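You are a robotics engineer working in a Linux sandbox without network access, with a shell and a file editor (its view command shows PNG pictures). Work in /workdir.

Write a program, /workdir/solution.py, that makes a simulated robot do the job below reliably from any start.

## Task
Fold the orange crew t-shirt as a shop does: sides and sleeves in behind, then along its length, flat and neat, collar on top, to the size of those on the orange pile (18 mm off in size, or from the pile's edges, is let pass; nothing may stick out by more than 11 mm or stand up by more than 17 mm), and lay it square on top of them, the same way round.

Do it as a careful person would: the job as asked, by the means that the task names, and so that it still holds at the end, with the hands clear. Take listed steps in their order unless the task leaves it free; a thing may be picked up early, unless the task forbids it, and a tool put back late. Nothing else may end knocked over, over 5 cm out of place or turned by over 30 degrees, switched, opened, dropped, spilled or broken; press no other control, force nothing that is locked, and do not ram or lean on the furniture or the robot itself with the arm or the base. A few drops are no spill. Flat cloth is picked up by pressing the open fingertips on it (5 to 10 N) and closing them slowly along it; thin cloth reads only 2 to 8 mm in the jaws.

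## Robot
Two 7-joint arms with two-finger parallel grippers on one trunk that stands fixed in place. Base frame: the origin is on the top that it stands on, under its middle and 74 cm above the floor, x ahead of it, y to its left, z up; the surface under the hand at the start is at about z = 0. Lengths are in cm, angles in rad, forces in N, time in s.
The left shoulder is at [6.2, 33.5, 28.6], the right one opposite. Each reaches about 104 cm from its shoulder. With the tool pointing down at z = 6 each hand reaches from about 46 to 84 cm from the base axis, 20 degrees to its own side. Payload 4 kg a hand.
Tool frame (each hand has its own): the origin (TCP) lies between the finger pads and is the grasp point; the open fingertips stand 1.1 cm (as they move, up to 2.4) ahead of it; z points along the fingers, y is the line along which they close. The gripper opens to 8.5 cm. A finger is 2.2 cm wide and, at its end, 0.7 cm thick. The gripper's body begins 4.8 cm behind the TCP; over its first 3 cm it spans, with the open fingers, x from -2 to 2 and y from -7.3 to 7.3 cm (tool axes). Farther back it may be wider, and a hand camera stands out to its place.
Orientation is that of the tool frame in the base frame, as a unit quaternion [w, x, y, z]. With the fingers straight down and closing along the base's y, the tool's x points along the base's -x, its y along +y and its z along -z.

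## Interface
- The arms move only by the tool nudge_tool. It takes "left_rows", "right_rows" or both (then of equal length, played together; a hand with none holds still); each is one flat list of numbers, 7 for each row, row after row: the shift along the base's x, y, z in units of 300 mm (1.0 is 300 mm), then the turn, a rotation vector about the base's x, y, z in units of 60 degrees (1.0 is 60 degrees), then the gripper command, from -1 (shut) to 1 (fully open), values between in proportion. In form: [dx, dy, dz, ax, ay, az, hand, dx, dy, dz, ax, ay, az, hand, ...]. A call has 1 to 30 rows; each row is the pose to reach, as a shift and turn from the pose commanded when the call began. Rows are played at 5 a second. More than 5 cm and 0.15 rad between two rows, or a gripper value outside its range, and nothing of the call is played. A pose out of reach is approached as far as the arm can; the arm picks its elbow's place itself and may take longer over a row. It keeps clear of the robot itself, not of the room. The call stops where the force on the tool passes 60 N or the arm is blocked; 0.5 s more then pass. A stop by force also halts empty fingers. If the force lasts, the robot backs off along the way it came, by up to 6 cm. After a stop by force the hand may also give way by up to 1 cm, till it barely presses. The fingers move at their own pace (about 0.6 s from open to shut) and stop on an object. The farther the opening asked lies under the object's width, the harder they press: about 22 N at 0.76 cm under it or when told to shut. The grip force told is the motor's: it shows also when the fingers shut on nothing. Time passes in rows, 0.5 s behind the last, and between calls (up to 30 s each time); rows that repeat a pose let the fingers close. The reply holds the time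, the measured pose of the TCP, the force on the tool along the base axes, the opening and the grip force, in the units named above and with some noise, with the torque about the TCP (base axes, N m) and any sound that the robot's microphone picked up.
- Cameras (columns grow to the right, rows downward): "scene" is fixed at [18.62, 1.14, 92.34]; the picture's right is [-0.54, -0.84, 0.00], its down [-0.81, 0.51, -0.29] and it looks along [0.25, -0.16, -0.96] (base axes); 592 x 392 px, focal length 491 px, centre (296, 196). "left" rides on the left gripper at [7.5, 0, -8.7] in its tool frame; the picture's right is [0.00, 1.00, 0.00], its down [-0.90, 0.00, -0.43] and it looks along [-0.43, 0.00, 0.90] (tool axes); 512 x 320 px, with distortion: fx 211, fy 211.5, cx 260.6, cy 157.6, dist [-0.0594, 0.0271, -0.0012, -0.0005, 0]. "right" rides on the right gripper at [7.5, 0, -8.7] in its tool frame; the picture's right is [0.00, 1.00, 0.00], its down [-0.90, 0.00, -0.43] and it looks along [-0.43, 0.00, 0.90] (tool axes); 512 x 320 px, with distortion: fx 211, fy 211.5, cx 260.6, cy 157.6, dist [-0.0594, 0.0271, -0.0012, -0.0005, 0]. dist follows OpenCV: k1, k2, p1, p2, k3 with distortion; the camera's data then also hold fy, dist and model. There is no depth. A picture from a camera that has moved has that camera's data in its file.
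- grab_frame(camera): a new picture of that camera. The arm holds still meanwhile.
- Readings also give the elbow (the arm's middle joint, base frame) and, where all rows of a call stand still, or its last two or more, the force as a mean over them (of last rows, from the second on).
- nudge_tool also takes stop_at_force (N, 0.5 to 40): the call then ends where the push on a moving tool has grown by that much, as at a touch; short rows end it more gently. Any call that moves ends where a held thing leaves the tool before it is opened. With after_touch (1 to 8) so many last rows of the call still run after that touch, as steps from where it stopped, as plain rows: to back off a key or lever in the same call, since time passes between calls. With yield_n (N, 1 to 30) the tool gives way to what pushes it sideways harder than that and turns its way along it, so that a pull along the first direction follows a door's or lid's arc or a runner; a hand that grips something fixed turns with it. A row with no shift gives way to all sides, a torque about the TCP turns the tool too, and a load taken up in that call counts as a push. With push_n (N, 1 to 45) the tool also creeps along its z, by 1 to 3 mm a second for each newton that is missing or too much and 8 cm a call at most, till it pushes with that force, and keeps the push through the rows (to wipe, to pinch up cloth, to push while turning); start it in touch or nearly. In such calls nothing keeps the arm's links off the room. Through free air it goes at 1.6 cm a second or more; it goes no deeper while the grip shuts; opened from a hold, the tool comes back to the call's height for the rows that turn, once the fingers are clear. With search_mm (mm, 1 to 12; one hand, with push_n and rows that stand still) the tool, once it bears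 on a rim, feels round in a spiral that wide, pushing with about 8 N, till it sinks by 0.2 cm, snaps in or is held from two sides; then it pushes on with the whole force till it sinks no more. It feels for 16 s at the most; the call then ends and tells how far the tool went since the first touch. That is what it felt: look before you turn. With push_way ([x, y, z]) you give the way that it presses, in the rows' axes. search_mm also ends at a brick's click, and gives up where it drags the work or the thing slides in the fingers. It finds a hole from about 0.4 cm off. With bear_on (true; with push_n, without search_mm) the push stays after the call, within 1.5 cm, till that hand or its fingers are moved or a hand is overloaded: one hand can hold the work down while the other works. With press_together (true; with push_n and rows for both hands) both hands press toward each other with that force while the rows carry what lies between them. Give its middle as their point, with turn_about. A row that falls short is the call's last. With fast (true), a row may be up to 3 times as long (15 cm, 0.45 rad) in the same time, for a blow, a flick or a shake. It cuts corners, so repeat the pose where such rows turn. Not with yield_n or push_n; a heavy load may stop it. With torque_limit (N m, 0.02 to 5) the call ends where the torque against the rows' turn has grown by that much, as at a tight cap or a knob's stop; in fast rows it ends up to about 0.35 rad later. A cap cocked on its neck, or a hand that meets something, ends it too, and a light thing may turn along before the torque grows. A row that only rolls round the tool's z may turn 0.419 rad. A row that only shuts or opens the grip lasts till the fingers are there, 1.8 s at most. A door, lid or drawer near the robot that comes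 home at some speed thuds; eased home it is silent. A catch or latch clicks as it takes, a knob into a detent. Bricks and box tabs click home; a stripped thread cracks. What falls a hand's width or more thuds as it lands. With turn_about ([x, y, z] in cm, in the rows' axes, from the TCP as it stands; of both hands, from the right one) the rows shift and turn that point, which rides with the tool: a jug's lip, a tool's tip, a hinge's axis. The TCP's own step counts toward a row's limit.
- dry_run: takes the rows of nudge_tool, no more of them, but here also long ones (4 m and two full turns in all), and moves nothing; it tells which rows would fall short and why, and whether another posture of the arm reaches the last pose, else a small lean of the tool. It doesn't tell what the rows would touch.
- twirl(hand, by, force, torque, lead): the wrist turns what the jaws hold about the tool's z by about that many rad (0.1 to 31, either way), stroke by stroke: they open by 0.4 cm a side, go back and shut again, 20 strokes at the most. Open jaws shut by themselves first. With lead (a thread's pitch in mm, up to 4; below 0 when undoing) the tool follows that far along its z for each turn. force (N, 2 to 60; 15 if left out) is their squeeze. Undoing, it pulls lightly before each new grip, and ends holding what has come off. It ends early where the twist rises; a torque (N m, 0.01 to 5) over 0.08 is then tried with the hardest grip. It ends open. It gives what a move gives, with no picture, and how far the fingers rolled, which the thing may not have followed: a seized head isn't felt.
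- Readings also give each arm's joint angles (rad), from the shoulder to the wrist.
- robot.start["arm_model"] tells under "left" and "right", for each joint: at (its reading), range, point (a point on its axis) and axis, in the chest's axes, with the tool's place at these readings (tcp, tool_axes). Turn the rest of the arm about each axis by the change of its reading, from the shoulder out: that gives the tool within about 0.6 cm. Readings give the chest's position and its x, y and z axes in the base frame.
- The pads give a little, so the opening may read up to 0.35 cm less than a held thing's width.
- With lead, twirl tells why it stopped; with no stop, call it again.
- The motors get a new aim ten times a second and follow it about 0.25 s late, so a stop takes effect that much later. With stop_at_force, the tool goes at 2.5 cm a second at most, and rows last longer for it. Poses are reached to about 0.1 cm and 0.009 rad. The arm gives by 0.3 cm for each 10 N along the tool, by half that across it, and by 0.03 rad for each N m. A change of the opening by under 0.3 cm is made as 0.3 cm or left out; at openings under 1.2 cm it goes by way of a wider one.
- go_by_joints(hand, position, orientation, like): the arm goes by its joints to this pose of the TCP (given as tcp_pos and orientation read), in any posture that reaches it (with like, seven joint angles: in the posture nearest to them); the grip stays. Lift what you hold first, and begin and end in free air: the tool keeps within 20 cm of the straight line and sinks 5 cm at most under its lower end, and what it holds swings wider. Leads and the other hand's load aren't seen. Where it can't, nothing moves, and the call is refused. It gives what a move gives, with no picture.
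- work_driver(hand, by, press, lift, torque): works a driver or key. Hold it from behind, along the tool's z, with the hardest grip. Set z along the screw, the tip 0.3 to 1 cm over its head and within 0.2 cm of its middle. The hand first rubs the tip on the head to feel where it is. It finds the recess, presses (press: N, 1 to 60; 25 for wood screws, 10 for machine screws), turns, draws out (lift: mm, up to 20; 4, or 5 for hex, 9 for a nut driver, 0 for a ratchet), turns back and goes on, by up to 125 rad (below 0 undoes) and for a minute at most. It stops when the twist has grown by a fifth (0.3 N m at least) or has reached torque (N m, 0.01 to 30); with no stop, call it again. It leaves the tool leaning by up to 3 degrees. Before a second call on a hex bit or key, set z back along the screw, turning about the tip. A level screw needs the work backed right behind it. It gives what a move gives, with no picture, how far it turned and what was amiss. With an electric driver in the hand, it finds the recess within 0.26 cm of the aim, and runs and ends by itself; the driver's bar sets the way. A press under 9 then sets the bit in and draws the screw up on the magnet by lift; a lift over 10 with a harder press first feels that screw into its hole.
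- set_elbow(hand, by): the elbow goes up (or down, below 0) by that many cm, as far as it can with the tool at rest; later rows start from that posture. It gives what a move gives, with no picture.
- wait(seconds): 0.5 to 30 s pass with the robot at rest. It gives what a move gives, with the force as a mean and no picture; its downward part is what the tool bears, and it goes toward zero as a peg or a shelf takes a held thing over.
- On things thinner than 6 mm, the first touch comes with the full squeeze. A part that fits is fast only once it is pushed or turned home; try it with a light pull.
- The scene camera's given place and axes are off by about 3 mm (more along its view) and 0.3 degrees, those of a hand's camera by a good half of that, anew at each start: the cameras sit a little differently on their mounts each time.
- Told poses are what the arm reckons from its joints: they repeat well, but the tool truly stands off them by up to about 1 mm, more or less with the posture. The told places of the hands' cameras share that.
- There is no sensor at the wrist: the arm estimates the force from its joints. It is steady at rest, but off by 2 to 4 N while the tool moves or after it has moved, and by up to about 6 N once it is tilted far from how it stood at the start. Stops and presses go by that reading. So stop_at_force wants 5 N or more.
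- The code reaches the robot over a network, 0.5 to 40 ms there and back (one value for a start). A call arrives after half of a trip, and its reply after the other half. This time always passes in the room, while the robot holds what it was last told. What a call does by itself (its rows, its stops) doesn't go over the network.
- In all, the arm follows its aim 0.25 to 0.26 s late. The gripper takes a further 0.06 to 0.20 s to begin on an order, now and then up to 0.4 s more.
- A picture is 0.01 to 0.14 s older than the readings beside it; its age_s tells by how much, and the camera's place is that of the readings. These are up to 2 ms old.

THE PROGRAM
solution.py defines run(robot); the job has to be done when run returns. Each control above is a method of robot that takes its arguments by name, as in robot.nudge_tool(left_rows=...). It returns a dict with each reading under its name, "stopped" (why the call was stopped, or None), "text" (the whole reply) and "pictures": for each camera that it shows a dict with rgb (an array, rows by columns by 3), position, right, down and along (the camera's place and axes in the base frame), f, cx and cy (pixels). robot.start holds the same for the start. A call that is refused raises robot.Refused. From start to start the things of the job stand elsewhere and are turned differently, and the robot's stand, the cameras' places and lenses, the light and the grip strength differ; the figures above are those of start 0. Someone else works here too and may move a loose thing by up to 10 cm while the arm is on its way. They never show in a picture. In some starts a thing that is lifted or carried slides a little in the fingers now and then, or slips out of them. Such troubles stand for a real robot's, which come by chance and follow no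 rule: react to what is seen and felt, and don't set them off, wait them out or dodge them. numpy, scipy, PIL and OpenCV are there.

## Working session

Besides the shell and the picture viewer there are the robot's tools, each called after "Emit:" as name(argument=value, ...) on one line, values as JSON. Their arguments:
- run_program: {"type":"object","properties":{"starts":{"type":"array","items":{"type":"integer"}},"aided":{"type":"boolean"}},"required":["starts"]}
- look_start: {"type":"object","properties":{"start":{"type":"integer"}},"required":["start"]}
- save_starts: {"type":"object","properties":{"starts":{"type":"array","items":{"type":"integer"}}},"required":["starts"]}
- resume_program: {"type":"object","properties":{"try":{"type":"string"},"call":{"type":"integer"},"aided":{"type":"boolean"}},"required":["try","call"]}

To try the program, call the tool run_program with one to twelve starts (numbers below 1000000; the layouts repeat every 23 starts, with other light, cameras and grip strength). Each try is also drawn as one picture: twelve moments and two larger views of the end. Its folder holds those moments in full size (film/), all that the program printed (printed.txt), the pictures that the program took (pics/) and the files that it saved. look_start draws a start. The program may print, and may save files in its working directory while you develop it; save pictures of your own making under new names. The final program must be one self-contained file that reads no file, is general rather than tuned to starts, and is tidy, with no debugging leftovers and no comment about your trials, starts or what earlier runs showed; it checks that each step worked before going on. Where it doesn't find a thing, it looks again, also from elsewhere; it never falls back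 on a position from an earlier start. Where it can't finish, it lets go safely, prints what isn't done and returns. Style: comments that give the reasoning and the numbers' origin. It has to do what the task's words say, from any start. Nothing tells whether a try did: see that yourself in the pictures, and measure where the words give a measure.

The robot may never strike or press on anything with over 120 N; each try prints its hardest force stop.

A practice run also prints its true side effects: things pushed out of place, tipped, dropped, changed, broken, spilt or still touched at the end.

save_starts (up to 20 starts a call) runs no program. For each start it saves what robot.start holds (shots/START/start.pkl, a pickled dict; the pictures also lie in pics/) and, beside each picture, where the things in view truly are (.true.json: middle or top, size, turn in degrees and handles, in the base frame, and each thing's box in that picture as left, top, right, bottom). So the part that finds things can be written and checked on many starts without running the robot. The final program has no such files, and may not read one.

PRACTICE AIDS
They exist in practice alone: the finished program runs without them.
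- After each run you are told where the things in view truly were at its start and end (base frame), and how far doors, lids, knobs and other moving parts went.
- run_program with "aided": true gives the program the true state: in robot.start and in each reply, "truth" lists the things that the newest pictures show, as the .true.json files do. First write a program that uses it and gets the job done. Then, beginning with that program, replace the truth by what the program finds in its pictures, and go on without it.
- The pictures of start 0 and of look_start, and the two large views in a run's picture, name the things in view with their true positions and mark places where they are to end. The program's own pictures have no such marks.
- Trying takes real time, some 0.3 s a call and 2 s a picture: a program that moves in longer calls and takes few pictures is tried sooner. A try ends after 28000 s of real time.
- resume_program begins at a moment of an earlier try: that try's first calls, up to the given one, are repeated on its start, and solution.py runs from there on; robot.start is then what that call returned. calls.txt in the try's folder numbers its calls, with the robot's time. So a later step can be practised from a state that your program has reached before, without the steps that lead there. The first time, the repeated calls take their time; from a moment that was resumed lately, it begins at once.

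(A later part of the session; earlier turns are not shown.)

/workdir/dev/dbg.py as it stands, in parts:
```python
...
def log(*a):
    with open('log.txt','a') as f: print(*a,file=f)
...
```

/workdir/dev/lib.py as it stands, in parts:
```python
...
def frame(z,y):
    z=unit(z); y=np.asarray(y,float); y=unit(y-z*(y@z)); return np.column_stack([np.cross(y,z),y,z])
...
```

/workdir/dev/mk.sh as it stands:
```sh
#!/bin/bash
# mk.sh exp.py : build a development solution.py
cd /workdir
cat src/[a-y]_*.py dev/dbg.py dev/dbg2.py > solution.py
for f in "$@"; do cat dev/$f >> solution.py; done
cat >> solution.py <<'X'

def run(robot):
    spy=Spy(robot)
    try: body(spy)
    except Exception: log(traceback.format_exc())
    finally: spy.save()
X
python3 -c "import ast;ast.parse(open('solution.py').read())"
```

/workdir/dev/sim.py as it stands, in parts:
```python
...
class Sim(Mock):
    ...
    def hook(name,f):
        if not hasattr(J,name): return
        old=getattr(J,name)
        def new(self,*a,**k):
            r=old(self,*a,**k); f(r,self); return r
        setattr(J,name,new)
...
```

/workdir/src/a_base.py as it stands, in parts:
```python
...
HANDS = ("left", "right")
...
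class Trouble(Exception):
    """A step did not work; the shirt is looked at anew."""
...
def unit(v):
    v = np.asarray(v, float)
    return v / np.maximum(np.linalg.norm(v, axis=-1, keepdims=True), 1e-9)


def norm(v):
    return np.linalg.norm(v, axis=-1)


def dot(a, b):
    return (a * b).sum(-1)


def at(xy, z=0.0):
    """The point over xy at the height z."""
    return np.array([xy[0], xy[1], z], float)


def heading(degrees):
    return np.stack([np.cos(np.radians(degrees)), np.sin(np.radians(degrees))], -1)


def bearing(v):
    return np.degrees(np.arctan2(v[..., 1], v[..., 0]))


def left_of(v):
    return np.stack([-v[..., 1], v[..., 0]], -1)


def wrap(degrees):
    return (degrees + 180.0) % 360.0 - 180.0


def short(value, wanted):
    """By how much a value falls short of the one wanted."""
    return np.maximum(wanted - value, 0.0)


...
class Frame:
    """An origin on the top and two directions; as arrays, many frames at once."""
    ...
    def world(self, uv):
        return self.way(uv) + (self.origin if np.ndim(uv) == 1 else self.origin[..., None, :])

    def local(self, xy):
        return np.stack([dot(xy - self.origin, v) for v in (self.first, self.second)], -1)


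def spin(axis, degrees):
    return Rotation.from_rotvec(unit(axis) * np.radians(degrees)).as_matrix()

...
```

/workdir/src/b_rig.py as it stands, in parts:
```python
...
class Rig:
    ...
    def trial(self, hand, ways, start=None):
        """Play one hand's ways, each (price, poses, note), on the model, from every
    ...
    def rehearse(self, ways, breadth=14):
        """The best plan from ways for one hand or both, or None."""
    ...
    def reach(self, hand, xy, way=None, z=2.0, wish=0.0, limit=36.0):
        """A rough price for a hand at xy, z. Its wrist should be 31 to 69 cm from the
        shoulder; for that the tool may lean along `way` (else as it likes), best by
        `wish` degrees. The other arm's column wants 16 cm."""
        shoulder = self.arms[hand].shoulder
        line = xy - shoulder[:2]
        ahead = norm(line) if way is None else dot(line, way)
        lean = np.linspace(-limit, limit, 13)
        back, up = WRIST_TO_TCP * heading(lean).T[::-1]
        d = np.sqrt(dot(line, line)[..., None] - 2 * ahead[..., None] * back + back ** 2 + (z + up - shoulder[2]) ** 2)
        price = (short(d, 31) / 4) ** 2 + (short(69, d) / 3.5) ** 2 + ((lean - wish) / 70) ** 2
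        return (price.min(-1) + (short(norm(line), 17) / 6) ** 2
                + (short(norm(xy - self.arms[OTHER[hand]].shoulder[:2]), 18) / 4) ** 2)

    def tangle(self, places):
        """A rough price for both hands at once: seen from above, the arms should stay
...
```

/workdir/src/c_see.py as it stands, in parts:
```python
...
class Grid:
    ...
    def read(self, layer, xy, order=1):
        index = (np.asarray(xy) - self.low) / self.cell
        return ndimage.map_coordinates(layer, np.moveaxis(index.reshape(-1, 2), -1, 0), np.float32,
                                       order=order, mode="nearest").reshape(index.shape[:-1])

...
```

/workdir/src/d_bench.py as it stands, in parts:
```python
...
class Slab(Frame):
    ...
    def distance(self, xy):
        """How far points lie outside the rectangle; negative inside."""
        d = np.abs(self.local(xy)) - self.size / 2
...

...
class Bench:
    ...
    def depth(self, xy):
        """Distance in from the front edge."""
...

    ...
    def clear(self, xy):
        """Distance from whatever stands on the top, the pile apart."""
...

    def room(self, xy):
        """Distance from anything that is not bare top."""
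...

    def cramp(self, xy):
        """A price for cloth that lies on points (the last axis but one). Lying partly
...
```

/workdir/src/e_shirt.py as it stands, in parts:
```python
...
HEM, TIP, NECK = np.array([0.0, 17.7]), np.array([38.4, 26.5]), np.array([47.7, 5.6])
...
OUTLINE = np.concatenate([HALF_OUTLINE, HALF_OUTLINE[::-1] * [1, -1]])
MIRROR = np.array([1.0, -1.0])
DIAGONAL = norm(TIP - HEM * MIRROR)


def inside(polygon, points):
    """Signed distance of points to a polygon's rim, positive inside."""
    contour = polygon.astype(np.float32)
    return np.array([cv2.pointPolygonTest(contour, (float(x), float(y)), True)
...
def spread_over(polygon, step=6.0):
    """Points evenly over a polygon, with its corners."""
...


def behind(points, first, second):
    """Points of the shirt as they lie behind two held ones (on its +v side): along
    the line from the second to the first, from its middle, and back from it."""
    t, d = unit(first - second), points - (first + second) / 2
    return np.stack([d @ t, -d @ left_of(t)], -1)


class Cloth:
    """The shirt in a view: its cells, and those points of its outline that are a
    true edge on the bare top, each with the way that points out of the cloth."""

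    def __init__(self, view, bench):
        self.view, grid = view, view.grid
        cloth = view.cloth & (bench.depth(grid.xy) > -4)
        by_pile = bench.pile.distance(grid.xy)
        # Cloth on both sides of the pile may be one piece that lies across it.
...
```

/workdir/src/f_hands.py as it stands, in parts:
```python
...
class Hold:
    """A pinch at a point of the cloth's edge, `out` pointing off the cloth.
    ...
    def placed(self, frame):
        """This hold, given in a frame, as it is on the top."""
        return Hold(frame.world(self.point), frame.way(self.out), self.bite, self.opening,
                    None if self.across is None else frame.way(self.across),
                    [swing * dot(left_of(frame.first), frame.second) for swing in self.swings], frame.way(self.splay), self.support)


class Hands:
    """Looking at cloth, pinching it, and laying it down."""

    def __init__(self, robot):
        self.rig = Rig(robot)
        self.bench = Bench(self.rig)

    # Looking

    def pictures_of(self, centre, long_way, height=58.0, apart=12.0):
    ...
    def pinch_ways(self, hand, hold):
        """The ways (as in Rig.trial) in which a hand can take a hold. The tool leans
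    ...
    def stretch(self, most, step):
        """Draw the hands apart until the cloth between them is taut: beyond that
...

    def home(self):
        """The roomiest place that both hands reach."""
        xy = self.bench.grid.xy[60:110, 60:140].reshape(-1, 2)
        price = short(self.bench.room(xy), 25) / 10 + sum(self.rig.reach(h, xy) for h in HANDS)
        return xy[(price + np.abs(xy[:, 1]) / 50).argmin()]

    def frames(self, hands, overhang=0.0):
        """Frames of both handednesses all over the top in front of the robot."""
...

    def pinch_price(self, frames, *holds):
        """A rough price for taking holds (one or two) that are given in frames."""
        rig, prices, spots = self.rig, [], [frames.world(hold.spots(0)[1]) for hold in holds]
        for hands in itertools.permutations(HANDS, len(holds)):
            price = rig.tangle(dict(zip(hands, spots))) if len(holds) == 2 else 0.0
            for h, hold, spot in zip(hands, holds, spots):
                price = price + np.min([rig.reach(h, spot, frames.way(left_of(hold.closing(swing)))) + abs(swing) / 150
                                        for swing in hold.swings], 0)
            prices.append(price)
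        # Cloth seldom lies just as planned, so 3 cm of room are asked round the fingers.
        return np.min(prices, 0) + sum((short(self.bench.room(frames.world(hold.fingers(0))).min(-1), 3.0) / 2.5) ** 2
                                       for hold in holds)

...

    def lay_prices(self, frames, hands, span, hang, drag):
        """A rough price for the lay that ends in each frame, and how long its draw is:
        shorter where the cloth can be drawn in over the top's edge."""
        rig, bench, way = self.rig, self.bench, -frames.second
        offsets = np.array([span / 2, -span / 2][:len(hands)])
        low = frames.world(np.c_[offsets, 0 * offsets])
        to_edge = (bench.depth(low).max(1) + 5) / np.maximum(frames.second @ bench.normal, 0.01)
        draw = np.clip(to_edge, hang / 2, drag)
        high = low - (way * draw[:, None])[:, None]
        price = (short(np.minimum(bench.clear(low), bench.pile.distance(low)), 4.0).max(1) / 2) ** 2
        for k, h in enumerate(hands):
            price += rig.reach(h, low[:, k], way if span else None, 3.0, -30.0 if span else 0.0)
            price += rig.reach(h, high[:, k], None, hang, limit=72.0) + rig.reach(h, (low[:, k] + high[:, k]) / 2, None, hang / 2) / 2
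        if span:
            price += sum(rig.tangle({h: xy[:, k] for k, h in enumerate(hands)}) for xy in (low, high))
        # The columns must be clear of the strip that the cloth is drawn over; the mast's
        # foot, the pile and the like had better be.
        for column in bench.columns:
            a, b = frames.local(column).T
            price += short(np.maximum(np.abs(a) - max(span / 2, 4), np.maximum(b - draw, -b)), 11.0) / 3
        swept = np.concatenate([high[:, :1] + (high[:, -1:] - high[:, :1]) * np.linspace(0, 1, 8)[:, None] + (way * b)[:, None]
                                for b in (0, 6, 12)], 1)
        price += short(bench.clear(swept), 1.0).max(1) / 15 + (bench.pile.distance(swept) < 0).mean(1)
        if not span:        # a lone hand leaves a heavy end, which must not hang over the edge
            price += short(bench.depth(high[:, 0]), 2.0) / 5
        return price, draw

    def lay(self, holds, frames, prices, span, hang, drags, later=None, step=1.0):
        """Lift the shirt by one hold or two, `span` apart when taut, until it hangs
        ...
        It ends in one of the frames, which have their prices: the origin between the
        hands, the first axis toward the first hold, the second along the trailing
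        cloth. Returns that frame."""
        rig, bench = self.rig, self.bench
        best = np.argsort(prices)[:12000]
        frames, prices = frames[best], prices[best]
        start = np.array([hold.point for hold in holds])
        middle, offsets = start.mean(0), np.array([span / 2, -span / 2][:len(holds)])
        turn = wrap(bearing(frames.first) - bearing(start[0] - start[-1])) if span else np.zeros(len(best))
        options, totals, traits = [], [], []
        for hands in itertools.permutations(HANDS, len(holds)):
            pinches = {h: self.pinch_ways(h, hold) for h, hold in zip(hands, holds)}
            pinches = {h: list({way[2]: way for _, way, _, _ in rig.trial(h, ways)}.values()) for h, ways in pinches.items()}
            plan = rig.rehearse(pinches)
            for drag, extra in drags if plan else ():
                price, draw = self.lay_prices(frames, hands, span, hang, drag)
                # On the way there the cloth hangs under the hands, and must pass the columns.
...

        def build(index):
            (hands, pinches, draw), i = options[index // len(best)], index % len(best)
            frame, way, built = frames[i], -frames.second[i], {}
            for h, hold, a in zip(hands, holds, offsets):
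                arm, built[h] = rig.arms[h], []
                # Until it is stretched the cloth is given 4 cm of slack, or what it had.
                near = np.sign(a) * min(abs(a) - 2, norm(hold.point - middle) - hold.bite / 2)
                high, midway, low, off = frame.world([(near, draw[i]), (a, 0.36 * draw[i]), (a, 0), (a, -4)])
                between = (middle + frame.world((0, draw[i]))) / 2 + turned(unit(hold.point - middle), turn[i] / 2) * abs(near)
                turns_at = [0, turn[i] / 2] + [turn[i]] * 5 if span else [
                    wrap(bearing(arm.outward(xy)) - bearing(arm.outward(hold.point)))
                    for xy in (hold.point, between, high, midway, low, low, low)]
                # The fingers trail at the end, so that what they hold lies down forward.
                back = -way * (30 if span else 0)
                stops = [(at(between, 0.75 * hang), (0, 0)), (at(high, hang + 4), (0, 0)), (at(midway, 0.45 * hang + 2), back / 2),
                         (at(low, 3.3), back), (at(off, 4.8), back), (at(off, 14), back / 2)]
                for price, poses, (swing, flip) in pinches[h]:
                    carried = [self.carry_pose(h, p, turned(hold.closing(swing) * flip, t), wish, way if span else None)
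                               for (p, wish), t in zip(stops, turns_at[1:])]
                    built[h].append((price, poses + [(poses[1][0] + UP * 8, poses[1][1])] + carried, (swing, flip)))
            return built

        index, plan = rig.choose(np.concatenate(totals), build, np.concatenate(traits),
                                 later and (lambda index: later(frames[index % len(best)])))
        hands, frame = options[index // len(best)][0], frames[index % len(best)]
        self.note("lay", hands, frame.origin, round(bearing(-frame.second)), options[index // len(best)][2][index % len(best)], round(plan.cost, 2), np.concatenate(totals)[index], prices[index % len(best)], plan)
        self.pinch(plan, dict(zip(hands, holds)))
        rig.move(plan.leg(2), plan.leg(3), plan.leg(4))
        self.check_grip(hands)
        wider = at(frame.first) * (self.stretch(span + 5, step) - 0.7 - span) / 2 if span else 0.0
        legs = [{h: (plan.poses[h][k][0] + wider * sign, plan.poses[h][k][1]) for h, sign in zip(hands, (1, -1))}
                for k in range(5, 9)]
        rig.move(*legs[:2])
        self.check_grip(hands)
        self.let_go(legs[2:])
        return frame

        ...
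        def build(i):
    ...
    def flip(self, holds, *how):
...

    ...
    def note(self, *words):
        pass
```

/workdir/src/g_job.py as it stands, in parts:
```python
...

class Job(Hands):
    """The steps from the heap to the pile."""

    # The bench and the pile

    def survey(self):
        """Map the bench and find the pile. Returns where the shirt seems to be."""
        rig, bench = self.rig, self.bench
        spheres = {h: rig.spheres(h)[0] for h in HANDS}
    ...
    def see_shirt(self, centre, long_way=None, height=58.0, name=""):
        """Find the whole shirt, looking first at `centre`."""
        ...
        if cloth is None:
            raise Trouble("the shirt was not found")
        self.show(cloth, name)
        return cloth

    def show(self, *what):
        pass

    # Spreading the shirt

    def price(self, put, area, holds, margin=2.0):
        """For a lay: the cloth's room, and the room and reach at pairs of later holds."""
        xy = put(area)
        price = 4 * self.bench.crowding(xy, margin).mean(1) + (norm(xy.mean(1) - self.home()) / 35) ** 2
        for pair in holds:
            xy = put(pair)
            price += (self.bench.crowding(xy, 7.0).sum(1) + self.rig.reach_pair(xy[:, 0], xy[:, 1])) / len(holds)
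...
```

```bash
cd /workdir && python3 - <<'E'
p='src/f_hands.py'; s=open(p).read()
a=s.index('    def home(self):'); b=s.index('    def pinch_price(self')
s=s[:a]+'''    def home(self):
        """The roomiest place that both hands reach."""
        xy = self.bench.grid.xy[60:110, 60:140].reshape(-1, 2)
        price = short(self.bench.room(xy), 25) / 10 + sum(self.rig.reach(h, xy) for h in HANDS)
        return xy[(price + np.abs(xy[:, 1]) / 50).argmin()]

'''+s[b:]
a=s.index('    def lay_prices(self'); b=s.index('        def build(index):\n            (hands, pinches, draw)')
s=s[:a]+'''    def lay(self, holds, kind, handedness=None, later=None):
        """Lift the shirt by the holds and lay it in one of the frames of that kind of
        Lay (if given, of that handedness). Returns the frame."""
        rig, frames, span, hang, count = self.rig, kind.frames, kind.span, kind.hang, len(kind.frames.origin)
        start = np.array([hold.point for hold in holds])
        middle = start.mean(0)
        turn = wrap(bearing(frames.first) - bearing(start[0] - start[-1])) if span else np.zeros(count)
        allowed = True if handedness is None else frames.handedness() == handedness
        options, totals, traits = [], [], []
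        for hands, draws in kind.draws.items():
            pinches = {h: self.pinch_ways(h, hold) for h, hold in zip(hands, holds)}
            pinches = {h: list({way[2]: way for _, way, _, _ in rig.trial(h, ways)}.values()) for h, ways in pinches.items()}
            plan = rig.rehearse(pinches)
            for price, draw in draws if plan else ():
                # On the way there the cloth hangs under the hands, and must pass the columns.
                there = frames.origin + frames.second * draw[:, None]
                for f in (0.25, 0.5, 0.75):
                    line = heading(bearing(start[0] - start[-1]) + f * turn)[:, None] * np.linspace(-0.5, 0.5, 5)[:, None] * span
                    passing = (middle + (there - middle) * f)[:, None] + line
                    price = price + short(norm(passing[:, :, None] - self.bench.columns).min((1, 2)), 12.0) / 8
                options.append((hands, pinches, draw))
                totals.append(np.where(allowed, price + plan.cost / 2 + turn_price(turn), np.inf))
                traits.append(np.c_[frames.origin / 7, frames.first * 3, frames.second, np.full(count, HANDS.index(hands[0]))])
        if not options:
            raise Trouble("the arms do not reach the holds")

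'''+s[b:]
s=s.replace('len(best)','count').replace('zip(hands, holds, offsets)','zip(hands, holds, kind.offsets)').replace('self.stretch(span + 5, step)','self.stretch(span + 5, 1.0)')
s=s.replace(", np.concatenate(totals)[index], prices[index % count], plan)",", np.concatenate(totals)[index], kind.own[index % count], plan)")
s=s.replace('''class Hands:
''','''def turn_price(degrees):
    """For turning the line between two hands that hold the shirt."""
    return (degrees / 100) ** 4


class Lay:
    """A kind of lay, and its price at every place on the bench.

    In a lay the shirt is lifted by one hold, or two that are `span` apart when taut,
    until it hangs free by its length `hang`; then it is drawn down onto the top so
    that it trails out flat behind the hands. It ends in a frame: the origin between
    the hands, the first axis toward the first hold, the second along the cloth.

    judge(frames) prices how the shirt would lie, `then` is the kind that follows,
    `drags` are (length of the draw, its price), and the hands may end up to
    `overhang` beyond the top's edge."""
    TURNS = np.arange(0, 360, 10)

    def __init__(self, rig, bench, span, hang, drags, judge, then=None, overhang=-2.0):
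        self.span, self.hang = span, hang
        self.offsets = np.array([span / 2, -span / 2] if span else [0.0])
        xy = bench.grid.xy[::2, ::2].reshape(-1, 2)
        reach = np.sort([rig.reach(h, xy) for h in HANDS], 0)[len(self.offsets) - 1]
        xy = xy[(xy[:, 0] > 0) & (reach < 2) & (bench.depth(xy) > -overhang) & (bench.clear(xy) > 0)]
        place, turn, side = (v.ravel() for v in np.meshgrid(range(len(xy)), range(len(self.TURNS)), range(2 if span else 1)))
        first = heading(self.TURNS[turn])
        frames = Frame(xy[place], first, left_of(first) * (1 - 2 * side)[:, None])
        low = frames.world(np.c_[self.offsets, 0 * self.offsets])
        fit = ((np.minimum(bench.clear(low), bench.pile.distance(low)) > 3) & (bench.depth(low) > -overhang)).all(1)
        frames, turn, side = frames[fit], turn[fit], side[fit]
        self.own = judge(frames) + (then.onward[side, turn] if then else 0.0)
        best = np.argsort(self.own)[:15000]
        self.frames, self.own = frames[best], self.own[best]
        self.draws = {hands: [self.priced(rig, bench, hands, *drag) for drag in drags]
                      for hands in itertools.permutations(HANDS, len(self.offsets))}
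        # What this kind of lay costs at least, for a shirt that lies in some direction.
        least = np.full((2, len(self.TURNS)), 9.0)
        np.minimum.at(least, (side[best], turn[best]), np.min([price for draws in self.draws.values() for price, _ in draws], 0))
        self.onward = (least[:, None] + turn_price(wrap(self.TURNS[:, None] - self.TURNS))).min(2) - least.min()

    def priced(self, rig, bench, hands, drag, extra):
        """The price in each frame, and the length of its draw: shorter where the
        cloth can be drawn in over the top's edge."""
        frames, span, hang, way = self.frames, self.span, self.hang, -self.frames.second
        low = frames.world(np.c_[self.offsets, 0 * self.offsets])
        draw = np.clip((bench.depth(low).max(1) + 5) / np.maximum(frames.second @ bench.normal, 0.01), hang / 2, drag)
        high = low - (way * draw[:, None])[:, None]
        price = self.own + extra
        for k, h in enumerate(hands):
            price += rig.reach(h, low[:, k], way if span else None, 3.0, -30.0 if span else 0.0)
            price += (rig.reach(h, high[:, k], None, hang, limit=72.0) + rig.reach(h, (low[:, k] + high[:, k]) / 2, None, hang / 2)) / 2
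        if span:
            price += sum(rig.tangle({h: xy[:, k] for k, h in enumerate(hands)}) for xy in (low, high))
        else:           # hung by one point the shirt has a heavy end, which must not hang over the edge
            price += short(bench.depth(high[:, 0]), 4.0) / 5
        # The columns must be clear of the strip that the cloth is drawn over; the mast's
        # foot, the pile and the like had better be.
        for column in bench.columns:
            a, b = frames.local(column).T
            price += short(np.maximum(np.abs(a) - max(span / 2, 4), np.maximum(b - draw, -b)), 11.0) / 3
        swept = np.concatenate([high[:, :1] + (high[:, -1:] - high[:, :1]) * np.linspace(0, 1, 8)[:, None] + (way * b)[:, None]
                                for b in (0, 6, 12)], 1)
        return price + short(bench.clear(swept), 1.0).max(1) / 20 + (bench.pile.distance(swept) < 0).mean(1), draw


class Hands:
''')
s=s.replace("swing * dot(left_of(frame.first), frame.second)","swing * frame.handedness()")
open(p,'w').write(s)
p='src/a_base.py'; s=open(p).read()
s=s.replace('''    def local(self, xy):
        return np.stack([dot(xy - self.origin, v) for v in (self.first, self.second)], -1)
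''','''    def local(self, xy):
        return np.stack([dot(xy - self.origin, v) for v in (self.first, self.second)], -1)

    def handedness(self):
        return np.sign(dot(left_of(self.first), self.second))
''')
open(p,'w').write(s)

p='src/e_shirt.py'; s=open(p).read()
a=s.index('def behind(points'); b=s.index('class Cloth:')
s=s[:a]+'''def shirt_in(frames, first, second):
    """The shirt's own frame, where it trails behind two held points of its +v side."""
    t = unit(first - second)
    own = Frame((first + second) / 2, t, -left_of(t))
    return Frame(frames.world(own.local(np.zeros(2))), *(frames.way(np.array([own.first[k], own.second[k]])) for k in (0, 1)))


'''+s[b:]
s=s.replace('''DIAGONAL = norm(TIP - HEM * MIRROR)
''','''DIAGONAL = norm(TIP - HEM * MIRROR)
FOLD = 10.4                     # the side folds lie this far from the middle: just inside the pile's width
SHOULDER = np.array([np.interp(FOLD, (5.6, 14.5), (47.7, 43.3)), FOLD])         # where a fold meets the outline
ONE_FOLDED = np.concatenate([[(0.0, FOLD), SHOULDER], OUTLINE[5:]])
STRIP = np.concatenate([[(0.0, FOLD), SHOULDER], OUTLINE[5:9], [SHOULDER * MIRROR, (0.0, -FOLD)]])
''')
open(p,'w').write(s)

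p='src/g_job.py'; s=open(p).read()
a=s.index('    # Spreading the shirt')
s=s[:a]+'''    # Where to work

    def plan_lays(self):
        """Price the four kinds of lay, the last first: each must leave the shirt where
        the hands can go on with it."""
        rig, bench, home = self.rig, self.bench, self.home()

        def lying(frames, outline):
            xy = frames.world(spread_over(outline))
            return bench.cramp(xy) + (norm(xy.mean(-2) - home) / 45) ** 2

        def folded(frames):
            shirt = shirt_in(frames, *FOLD_HANDS)
            ends = [shirt.world((3.0, v)) for v in (COLLAR_GRIP, -COLLAR_GRIP)]
            landing = np.minimum(*(sum(rig.reach(h, xy, None, 4.0) for h, xy in zip(hands, ends)) for hands in (HANDS, HANDS[::-1])))
            return (2 * lying(shirt, ONE_FOLDED) + short(bench.room(shirt.world(STRIP)), 2.0).max(1) / 2
                    + self.pinch_price(shirt, *side_holds(TIP * MIRROR, HEM * MIRROR))
                    + (self.pinch_price(shirt, *collar_holds()) + landing) / 2)

        def opened(frames):
            shirt = shirt_in(frames, TIP, HEM)
            trailing = Frame(shirt.origin, shirt.first, -shirt.second)
            return (lying(shirt, OUTLINE) / 2 + bench.cramp(shirt.world(spread_over(STRIP)))
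                    + self.pinch_price(trailing, *fold_holds()))

        half = DIAGONAL / 2 - 1

        def halved(frames):
            pairs = [(Hold((side * 8, 34), (0, 1), swings=SWINGS), Hold((side * half, 1), (side, 0), swings=SWINGS)) for side in (1, -1)]
            return (lying(frames, np.array([(half, 0), (14, 33), (-14, 33), (-half, 0)]))
                    + sum(np.minimum(self.pinch_price(frames, *pair), 3.0) for pair in pairs) / 2)

        def long(frames):
            ends = (Hold((0, 54), (0, 1), swings=SWINGS), Hold((0, -1), (0, -1), swings=SWINGS))
            turn = np.round(bearing(frames.second) / 10).astype(int) % 18
            return (lying(frames, np.array([(0, 0), (8, 15), (8, 42), (0, 55), (-8, 42), (-8, 15)]))
                    + self.pinch_price(frames, *ends) + self.diagonal.onward.reshape(4, 18).min(0)[turn])

        self.fold = Lay(rig, bench, norm(np.subtract(*FOLD_HANDS)), 37, ((48, 0), (43, 0.2), (39, 0.6)), folded)
        self.side = Lay(rig, bench, norm(TIP - HEM) - 4, 50, ((56, 0), (48, 0.2), (42, 0.5)), opened, self.fold, 8.0)
        self.diagonal = Lay(rig, bench, DIAGONAL - 6, 34, ((40, 0), (33, 0.2), (26, 0.6)), halved)
        self.lane = Lay(rig, bench, 0, 56, ((58, 0), (50, 0.4)), long)

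    # Spreading the shirt

    def corner(self, cloth, merit):
        """A hold at the edge point with the most merit, sharp corners preferred."""
        merit = merit - 12 * cloth.share - 3 * short(self.bench.room(cloth.rim + cloth.out * 2), 1.5)
        merit -= short(1.5, np.minimum(*(self.rig.reach(h, cloth.rim) for h in HANDS))) * 5
        k = merit.argmax()
        return Hold(cloth.rim[k], cloth.out[k], swings=SWINGS)

    def lay_lane(self, hold):
        """Hung by one point, the shirt's lowest point is a corner: a sleeve's tip or
        the hem's. Lay it out long, so that this corner is the far end."""
        return self.lay([hold], self.lane)

    def lay_diagonal(self, holds):
        """Hung by a hem corner and the opposite sleeve, the shirt falls into two
        halves; the other sleeve's tip hangs lowest, 35 cm, nearer to the hem corner."""
        return self.lay(holds, self.diagonal)

    def lay_side(self, tip, hem):
        """Hung by a sleeve and the hem corner under it, the shirt falls open."""
        return shirt_in(self.lay([tip, hem], self.side), TIP, HEM)

    def lay_fold(self, shirt):
        """Lifted by the line of a side fold and drawn across its body, the shirt is
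        turned over and comes to lie with that side folded on top."""
        holds = [hold.placed(shirt) for hold in fold_holds()]
        return shirt_in(self.lay(holds, self.fold, shirt.handedness()), *FOLD_HANDS)
'''
s=s.replace('''class Job(Hands):''','''SWINGS = (0, 35, -35)           # a corner can be pinched from several sides
COLLAR_GRIP = 6.8               # each hand's distance from the middle in the last fold

# The fold that two hands lay comes to lie 1.2 cm beyond their fingertips.
FOLD_HANDS = np.array([(SHOULDER[0] - 2.2, FOLD - 1.2), (1.8, FOLD - 1.2)])


def fold_holds():
    """Holds on a side fold's line, at the shoulder and the hem, in the shirt's frame."""
    return [Hold(point, out, 1.8, 4.0, (0, 1), (0, 20, -20))
            for point, out in (((SHOULDER[0] - 0.4, FOLD + 0.8), (1, 0)), ((0.0, FOLD + 0.8), (-1, 0)))]


def side_holds(tip, hem):
    """Holds on the sleeve's tip and the hem's corner of the -v side."""
    return [Hold(tip, (0, -1), 2.5, 4.5, swings=(0, 30, -30)), Hold(hem + (1.5, 0), (0, -1), 2.5, 4.5, swings=(0, -30, 20))]


def collar_holds():
    """Holds on both sides of the collar; the hands lean apart to pass each other."""
    return [Hold((47.1, side * COLLAR_GRIP), (1, 0), splay=(0, -8 * side)) for side in (1, -1)]


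class Job(Hands):''')
open(p,'w').write(s)
E
cat > dev/exp4.py <<'E'
def body(robot):
    j=Job(robot); c=j.survey(); log('walls',[round(o) for n,o in j.rig.walls])
    cloth=j.see_shirt(c,name='heap'); j.plan_lays(); j.note('planned',0)
    f=j.lay_lane(j.corner(cloth,.3*norm(cloth.rim-cloth.centre)))
    for k in range(2):
        cloth=j.see_shirt(f.world((0,27)),f.second,name='lane')
        far=j.corner(cloth,norm(cloth.rim-f.origin)); near=j.corner(cloth,norm(cloth.rim-far.point)); log('LEN',norm(far.point-near.point))
        if k==1 or norm(far.point-near.point)>54: break
        f=j.lay_lane(far)
    f=j.lay_diagonal([far,near])
    cloth=j.see_shirt(f.world((0,14)),f.first,name='diag')
    tip=j.corner(cloth,cloth.rim@f.second); sg=np.sign(f.local(tip.point)[0]); hem=j.corner(cloth,sg*cloth.rim@f.first)
    log('SIDE',tip.point,hem.point,norm(tip.point-hem.point))
    s=j.lay_side(tip,hem)
    cloth=j.see_shirt(s.world((24,0)),name='side')
    if 'Sim' in str(type(robot.robot)):
        s=j.lay_fold(Frame(s.origin,s.first,-s.second)); j.poly=s.world(ONE_FOLDED)
        H=[h.placed(s) for h in side_holds(TIP*MIRROR,HEM*MIRROR)]; j.check_edge=lambda *a:0
        j.flip(H,[s.world(s.local(h.point)*MIRROR-(0,2*FOLD)) for h in H],12,.8,25)
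        H=[h.placed(s) for h in collar_holds()]; j.poly=s.world(STRIP)
        j.flip(H,[s.world(s.local(h.point)*(0,1)) for h in H],8,1.9,0)
E
cat > dev/hooks.py <<'E'
def lane(f,j): m.poly=f.world([(0,-1),(7,15),(7,40),(0,56),(-7,40),(-7,15)])
def diag(f,j): m.poly=f.world([(28,0),(10*np.random.choice([1,-1]),34),(-28,0)])
def side(f,j): m.poly=f.world(OUTLINE)
def fold(f,j): m.poly=f.world(ONE_FOLDED)
hook('lay_lane',lane); hook('lay_diagonal',diag); hook('lay_side',side); hook('lay_fold',fold)
E
export OMP_NUM_THREADS=1; dev/mk.sh exp4.py && time python3 dev/sim.py 0,2 NOTE,WHY
```

```text
== 0 17s
NOTE pile [31.6, 28.5] 23.13 [24.1, 21.9] 3.8 1.0863086 cpu 2
NOTE planned 0 cpu 10
NOTE lay ('right',) [52.0, -34.0] -50 58.0 0.06 0.03 0.0 cpu 10
NOTE lay ('left', 'right') [56.0, -12.0] 0 33.0 0.76 0.49 0.13 cpu 12
NOTE lay ('left', 'right') [64.0, -8.0] 0 25.0 1.11 1.06 0.8 cpu 13
NOTE lay ('left', 'right') [48.0, -12.0] -20 43.0 1.77 1.45 0.99 cpu 15
NOTE flip ('left', 'right') 1.48 cpu 15
NOTE flip ('right', 'left') 1.04 cpu 16
== 2 12s
NOTE pile [68.1, 52.4] -54.0 [23.9, 21.6] 4.2 1.0839708 cpu 2
NOTE planned 0 cpu 9
NOTE lay ('left',) [58.0, 26.0] 30 58.0 0.03 0.02 0.01 cpu 10
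Trouble: the arms do not reach the holds
real	0m17.899s
user	0m25.394s
sys	0m1.348s
```

```bash
cd /workdir && python3 - <<'E'
p='src/f_hands.py'; s=open(p).read()
s=s.replace("draw = np.clip((bench.depth(low).max(1) + 5) /","draw = np.clip(np.maximum(bench.depth(low).max(1) + 5, 5) /")
open(p,'w').write(s)
p='src/b_rig.py'; s=open(p).read()
s=s.replace('''        `wish` degrees. The other arm's column wants 16 cm."""''','''        `wish` degrees. The columns and the mast's foot want 18 cm."""''')
s=s.replace('''        return (price.min(-1) + (short(norm(line), 17) / 6) ** 2
''','''        return (price.min(-1) + (short(norm(line), 18) / 6) ** 2 + (short(np.hypot(norm(xy), z), 19) / 6) ** 2
''')
open(p,'w').write(s)
E
export OMP_NUM_THREADS=1; dev/mk.sh exp4.py && time python3 dev/sim.py all 'NOTE lay,NOTE flip,WHY' | sed 's/NOTE //; s/cpu.*//; s/[(),]//g'
```

```text
== 0 21s
lay 'right' [42.0 14.0] 80 58.0 0.07 0.04 0.03 
lay 'right' 'left' [56.0 -12.0] 0 33.0 0.47 0.37 0.13 
lay 'left' 'right' [54.0 2.0] 40 48.0 1.37 1.25 0.9 
lay 'left' 'right' [56.0 -24.0] 0 39.0 2.1 2.06 1.25 
flip 'left' 'right' 0.17 
WHY 0.0 left 7:18.5miss@[52.0 -47.0 5.0] 8:20.0miss@[52.0 -47.0 14.0] | right
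Trouble: the arms do not reach
== 1 19s
lay 'right' [44.0 -40.0] -60 58.0 0.13 0.11 0.08 
lay 'left' 'right' [50.0 -10.0] 0 26.0 1.29 0.91 0.08 
lay 'right' 'left' [46.0 -32.0] -50 56.0 2.15 2.07 1.2 
lay 'right' 'left' [44.0 -14.0] -20 39.0 3.49 3.1 1.59 
flip 'right' 'left' 0.73 
WHY 0.0 left  | right
Trouble: the arms do not reach
== 2 22s
lay 'left' [28.0 -16.0] -100 58.0 0.04 0.03 0.02 
lay 'left' 'right' [48.0 0.0] -40 40.0 0.68 0.57 0.41 
lay 'left' 'right' [62.0 14.0] -20 48.0 2.61 2.05 1.56 
lay 'left' 'right' [46.0 -2.0] -40 43.0 2.1 1.96 1.37 
flip 'left' 'right' 1.12 
WHY 0.0 left  | right 0:12.9miss@[49.0 27.0 11.0] 1:8.5miss@[49.0 27.0 2.0] 7:0.8near@[18.0 -9.0 6.0]
Trouble: the arms do not reach
== 3 27s
lay 'right' [44.0 -40.0] -60 58.0 0.16 0.13 0.11 
lay 'left' 'right' [46.0 -12.0] 0 26.0 1.9 1.52 0.6 
lay 'left' 'right' [56.0 -2.0] 0 42.0 3.94 2.62 1.54 
lay 'left' 'right' [10.0 18.0] 80 39.0 6.2 4.97 3.3 
WHY 0.0 left 2:2.4near@[-11.0 -12.0 4.0] 3:6.9near@[-11.0 -7.0 11.0] 4:12.4near@[-9.0 1.0 14.0] 5:9.8near@[-9.0 10.0 10.0] 6:2.6wall@[-8.0 16.0 3.0] 7:3.7wall@[-7.0 19.0 4.0] 8:3.0wall@[-7.0 19.0 13.0] | ri
Trouble: the arms do not reach
== 4 28s
lay 'left' [62.0 20.0] 30 58.0 0.1 0.08 0.06 
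lay 'right' 'left' [48.0 2.0] -40 40.0 1.25 1.08 0.8 
lay 'left' 'right' [50.0 -8.0] -30 42.0 4.6 3.48 0.96 
lay 'left' 'right' [10.0 -18.0] -80 39.0 5.98 4.64 2.98 
WHY 0.0 left  | right 0:8.2near@[-15.0 5.0 11.0] 1:16.4near@[-15.0 5.0 2.0] 2:18.1near@[-15.0 2.0 4.0] 3:14.6near@[-15.0 0.0 5.0] 4:14.9near@[-14.0 -2.0 6.0] 5:18.2near@[-14.0 -6.0 5.0] 6:8.2near@[-14.0 -8.0
Trouble: the arms do not reach
== 5 20s
lay 'left' [44.0 40.0] 60 58.0 0.04 0.03 0.01 
lay 'right' 'left' [28.0 32.0] 150 40.0 0.92 0.48 0.2 
lay 'right' 'left' [60.0 8.0] -20 48.0 1.13 0.87 0.43 
lay 'right' 'left' [48.0 4.0] -40 39.0 0.92 0.83 0.19 
flip 'right' 'left' 0.11 
flip 'right' 'left' 0.72 
== 6 22s
lay 'right' [44.0 -42.0] -60 58.0 0.11 0.09 0.06 
lay 'left' 'right' [46.0 -12.0] 0 26.0 1.6 1.41 0.48 
lay 'left' 'right' [56.0 -32.0] 0 42.0 6.15 4.98 0.78 
lay 'left' 'right' [46.0 -28.0] 0 39.0 6.79 6.66 1.24 
flip 'left' 'right' 0.27 
WHY 0.0 left 7:18.1miss@[42.0 -51.0 5.0] 8:19.8miss@[42.0 -51.0 14.0] | right
Trouble: the arms do not reach
== 7 28s
lay 'left' [28.0 -16.0] -100 58.0 0.05 0.03 0.02 
lay 'left' 'right' [48.0 2.0] -40 40.0 0.72 0.61 0.48 
lay 'left' 'right' [50.0 22.0] 30 48.0 2.95 2.24 1.46 
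lay 'left' 'right' [50.0 38.0] 60 48.0 2.75 2.33 1.14 
WHY 0.0 left  | right 7:5.0miss@[62.0 19.0 4.0]
Trouble: the arms do not reach
== 8 28s
lay 'left' [34.0 -30.0] -80 58.0 0.35 0.3 0.28 
lay 'left' 'right' [6.0 10.0] 60 26.0 3.92 3.39 1.66 
lay 'right' 'left' [40.0 -14.0] -20 48.0 4.05 3.42 2.12 
lay 'left' 'right' [10.0 -18.0] -80 39.0 5.38 4.04 3.07 
WHY 0.0 left 2:2.6near@[-12.0 12.0 4.0] 3:7.1near@[-11.0 7.0 11.0] 4:12.4near@[-9.0 -1.0 14.0] 5:9.9near@[-8.0 -10.0 11.0] 6:1.1near@[-7.0 -16.0 3.0] | right
Trouble: the arms do not reach
== 9 19s
lay 'left' [64.0 24.0] 30 58.0 0.13 0.11 0.09 
lay 'right' 'left' [44.0 4.0] -40 33.0 1.08 1.01 0.67 
lay 'left' 'right' [34.0 -4.0] -100 42.0 4.03 3.18 1.61 
lay 'left' 'right' [28.0 26.0] -150 43.0 7.09 6.28 4.02 
flip 'left' 'right' 1.7 
WHY 0.0 left  | right 0:176.8miss@[29.0 54.0 11.0] 1:197.6miss@[29.0 54.0 2.0] 2:63.1miss@[30.0 51.0 4.0] 3:64.7miss@[34.0 45.0 8.0] 4:39.8miss@[41.0 35.0 10.0] 5:20.7miss@[47.0 24.0 8.0] 6:8.9miss@[52.0 17.
Trouble: the arms do not reach
== 10 26s
lay 'left' [30.0 -20.0] -100 58.0 0.05 0.03 0.02 
lay 'left' 'right' [48.0 0.0] -40 40.0 0.67 0.57 0.4 
lay 'left' 'right' [28.0 22.0] 150 50.24 1.49 1.12 0.39 
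lay 'left' 'right' [24.0 16.0] 180 48.0 2.19 2.13 1.23 
flip 'left' 'right' 0.78 
WHY 0.0 left  | right 0:34.8miss@[39.0 40.0 11.0] 1:24.1miss@[39.0 40.0 2.0] 2:5.2miss@[39.0 37.0 4.0]
Trouble: the arms do not reach
== 11 24s
lay 'left' [64.0 28.0] 20 58.0 0.1 0.08 0.07 
lay 'right' 'left' [44.0 4.0] -40 33.0 1.09 0.98 0.6 
lay 'left' 'right' [34.0 -2.0] -100 42.0 3.06 2.42 0.82 
lay 'left' 'right' [20.0 30.0] -150 48.0 7.98 7.29 4.72 
WHY 0.0 left 6:2.3wall@[16.0 48.0 3.0] 7:3.7wall@[13.0 46.0 4.0] 8:3.3wall@[13.0 46.0 13.0] | right
Trouble: the arms do not reach
== 12 23s
lay 'left' [30.0 -20.0] -100 58.0 0.05 0.03 0.02 
lay 'left' 'right' [32.0 30.0] 150 40.0 0.59 0.45 0.3 
lay 'right' 'left' [62.0 -4.0] -30 56.0 0.9 0.61 0.18 
lay 'right' 'left' [52.0 0.0] -40 43.0 0.55 0.51 0.22 
flip 'right' 'left' 0.07 
WHY 0.0 left  | right
Trouble: the arms do not reach
== 13 22s
lay 'left' [52.0 34.0] 50 58.0 0.09 0.07 0.05 
lay 'right' 'left' [24.0 36.0] 150 40.0 1.0 0.52 0.28 
lay 'right' 'left' [58.0 26.0] 30 56.0 3.5 2.67 2.05 
lay 'right' 'left' [46.0 6.0] -40 39.0 2.67 1.84 0.2 
flip 'right' 'left' 0.4 
flip 'right' 'left' 0.46 
== 14 19s
lay 'left' [36.0 -28.0] -90 58.0 0.04 0.02 0.01 
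lay 'left' 'right' [56.0 2.0] 0 33.0 0.35 0.29 0.06 
lay 'left' 'right' [60.0 10.0] 20 48.0 0.95 0.89 0.53 
lay 'left' 'right' [54.0 0.0] 0 39.0 1.49 1.37 0.5 
flip 'left' 'right' 0.44 
WHY 0.0 left  | right
Trouble: the arms do not reach
== 15 25s
lay 'left' [28.0 -16.0] -100 58.0 0.05 0.03 0.03 
lay 'left' 'right' [48.0 2.0] -40 40.0 0.83 0.72 0.55 
lay 'left' 'right' [56.0 -2.0] -30 48.0 2.19 1.64 1.11 
lay 'left' 'right' [50.0 32.0] 50 48.0 3.64 2.43 1.32 
flip 'left' 'right' 0.44 
WHY 0.0 left  | right
Trouble: the arms do not reach
== 16 23s
lay 'left' [58.0 34.0] 40 58.0 0.08 0.07 0.06 
lay 'right' 'left' [26.0 34.0] 160 40.0 0.72 0.58 0.34 
lay 'right' 'left' [60.0 28.0] 30 56.0 3.2 2.68 1.93 
lay 'right' 'left' [46.0 6.0] -40 39.0 2.68 1.94 0.32 
flip 'right' 'left' 0.4 
flip 'right' 'left' 0.46 
== 17 19s
lay 'left' [26.0 -14.0] -100 58.0 0.04 0.03 0.02 
lay 'left' 'right' [26.0 34.0] 160 40.0 0.74 0.5 0.34 
lay 'right' 'left' [60.0 8.0] -30 48.0 1.93 1.62 0.76 
lay 'right' 'left' [46.0 6.0] -40 39.0 1.79 1.51 0.19 
flip 'right' 'left' 0.41 
flip 'right' 'left' 0.4 
== 18 11s
lay 'right' [40.0 6.0] 80 58.0 0.05 0.03 0.02 
lay 'right' 'left' [50.0 -16.0] 0 33.0 1.1 1.01 0.46 
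Trouble: the arms do not reach the holds
== 19 27s
lay 'right' [42.0 0.0] 20 58.0 0.24 0.19 0.17 
lay 'left' 'right' [18.0 -24.0] -100 33.0 1.74 0.62 0.19 
lay 'right' 'left' [50.0 8.0] 40 48.0 2.79 2.33 0.93 
lay 'right' 'left' [50.0 0.0] 0 43.0 2.41 1.87 0.52 
flip 'right' 'left' 1.24 
WHY 0.0 left  | right
Trouble: the arms do not reach
== 20 24s
lay 'left' [44.0 40.0] 60 58.0 0.05 0.03 0.01 
lay 'right' 'left' [48.0 2.0] -40 40.0 1.11 0.72 0.48 
lay 'left' 'right' [36.0 -4.0] -100 48.0 2.87 2.32 1.06 
lay 'left' 'right' [30.0 20.0] -150 43.0 5.37 4.26 1.69 
flip 'left' 'right' 0.79 
WHY 0.0 left  | right 0:40.0miss@[31.0 48.0 11.0] 1:28.4miss@[31.0 48.0 2.0] 2:9.2miss@[32.0 46.0 4.0]
Trouble: the arms do not reach
== 21 16s
lay 'right' [42.0 0.0] 20 58.0 0.14 0.1 0.09 
lay 'right' 'left' [42.0 -6.0] -40 33.0 2.43 1.44 0.71 
Trouble: the arms do not reach the holds
== 22 20s
lay 'left' [28.0 -14.0] -100 58.0 0.04 0.03 0.02 
lay 'left' 'right' [48.0 2.0] -40 40.0 0.68 0.6 0.48 
lay 'left' 'right' [34.0 -2.0] -100 48.0 3.01 2.33 1.04 
lay 'left' 'right' [42.0 8.0] -80 39.0 5.28 4.38 2.14 
Trouble: the pose was not reached
real	4m24.235s
user	7m43.404s
sys	0m8.161s
```

```bash
cd /workdir && for r in 015 016 017 019 020 021 022; do echo "== $r"; grep -h "variant" runs/${r}_start60/log.txt; ls runs/${r}_start60/ | grep top; done; python3 - <<'E'
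import cv2,numpy as np,glob
fs=sorted(glob.glob('runs/01[567]_start60/top_*')+glob.glob('runs/02[012]_start60/top_*'))
ims=[cv2.resize(cv2.imread(f),(450,450),interpolation=cv2.INTER_AREA) for f in fs]
for im,f in zip(ims,fs): cv2.putText(im,f[5:8]+f.split('top')[-1],(3,14),0,.5,(0,255,255),2)
while len(ims)%4: ims.append(ims[0]*0)
cv2.imwrite('dev/v.png',np.vstack([np.hstack(ims[i:i+4]) for i in range(0,len(ims),4)]))
E
```

```text
== 015
variant ['b']
== 016
variant ['e18']
top_01_e18.png
== 017
variant ['c112']
top_01_c112.png
== 019
variant ['c212']
top_01_c212.png
== 020
variant ['a']
top_01_a.png
== 021
variant ['b']
top_01_b.png
== 022
variant ['a']
```

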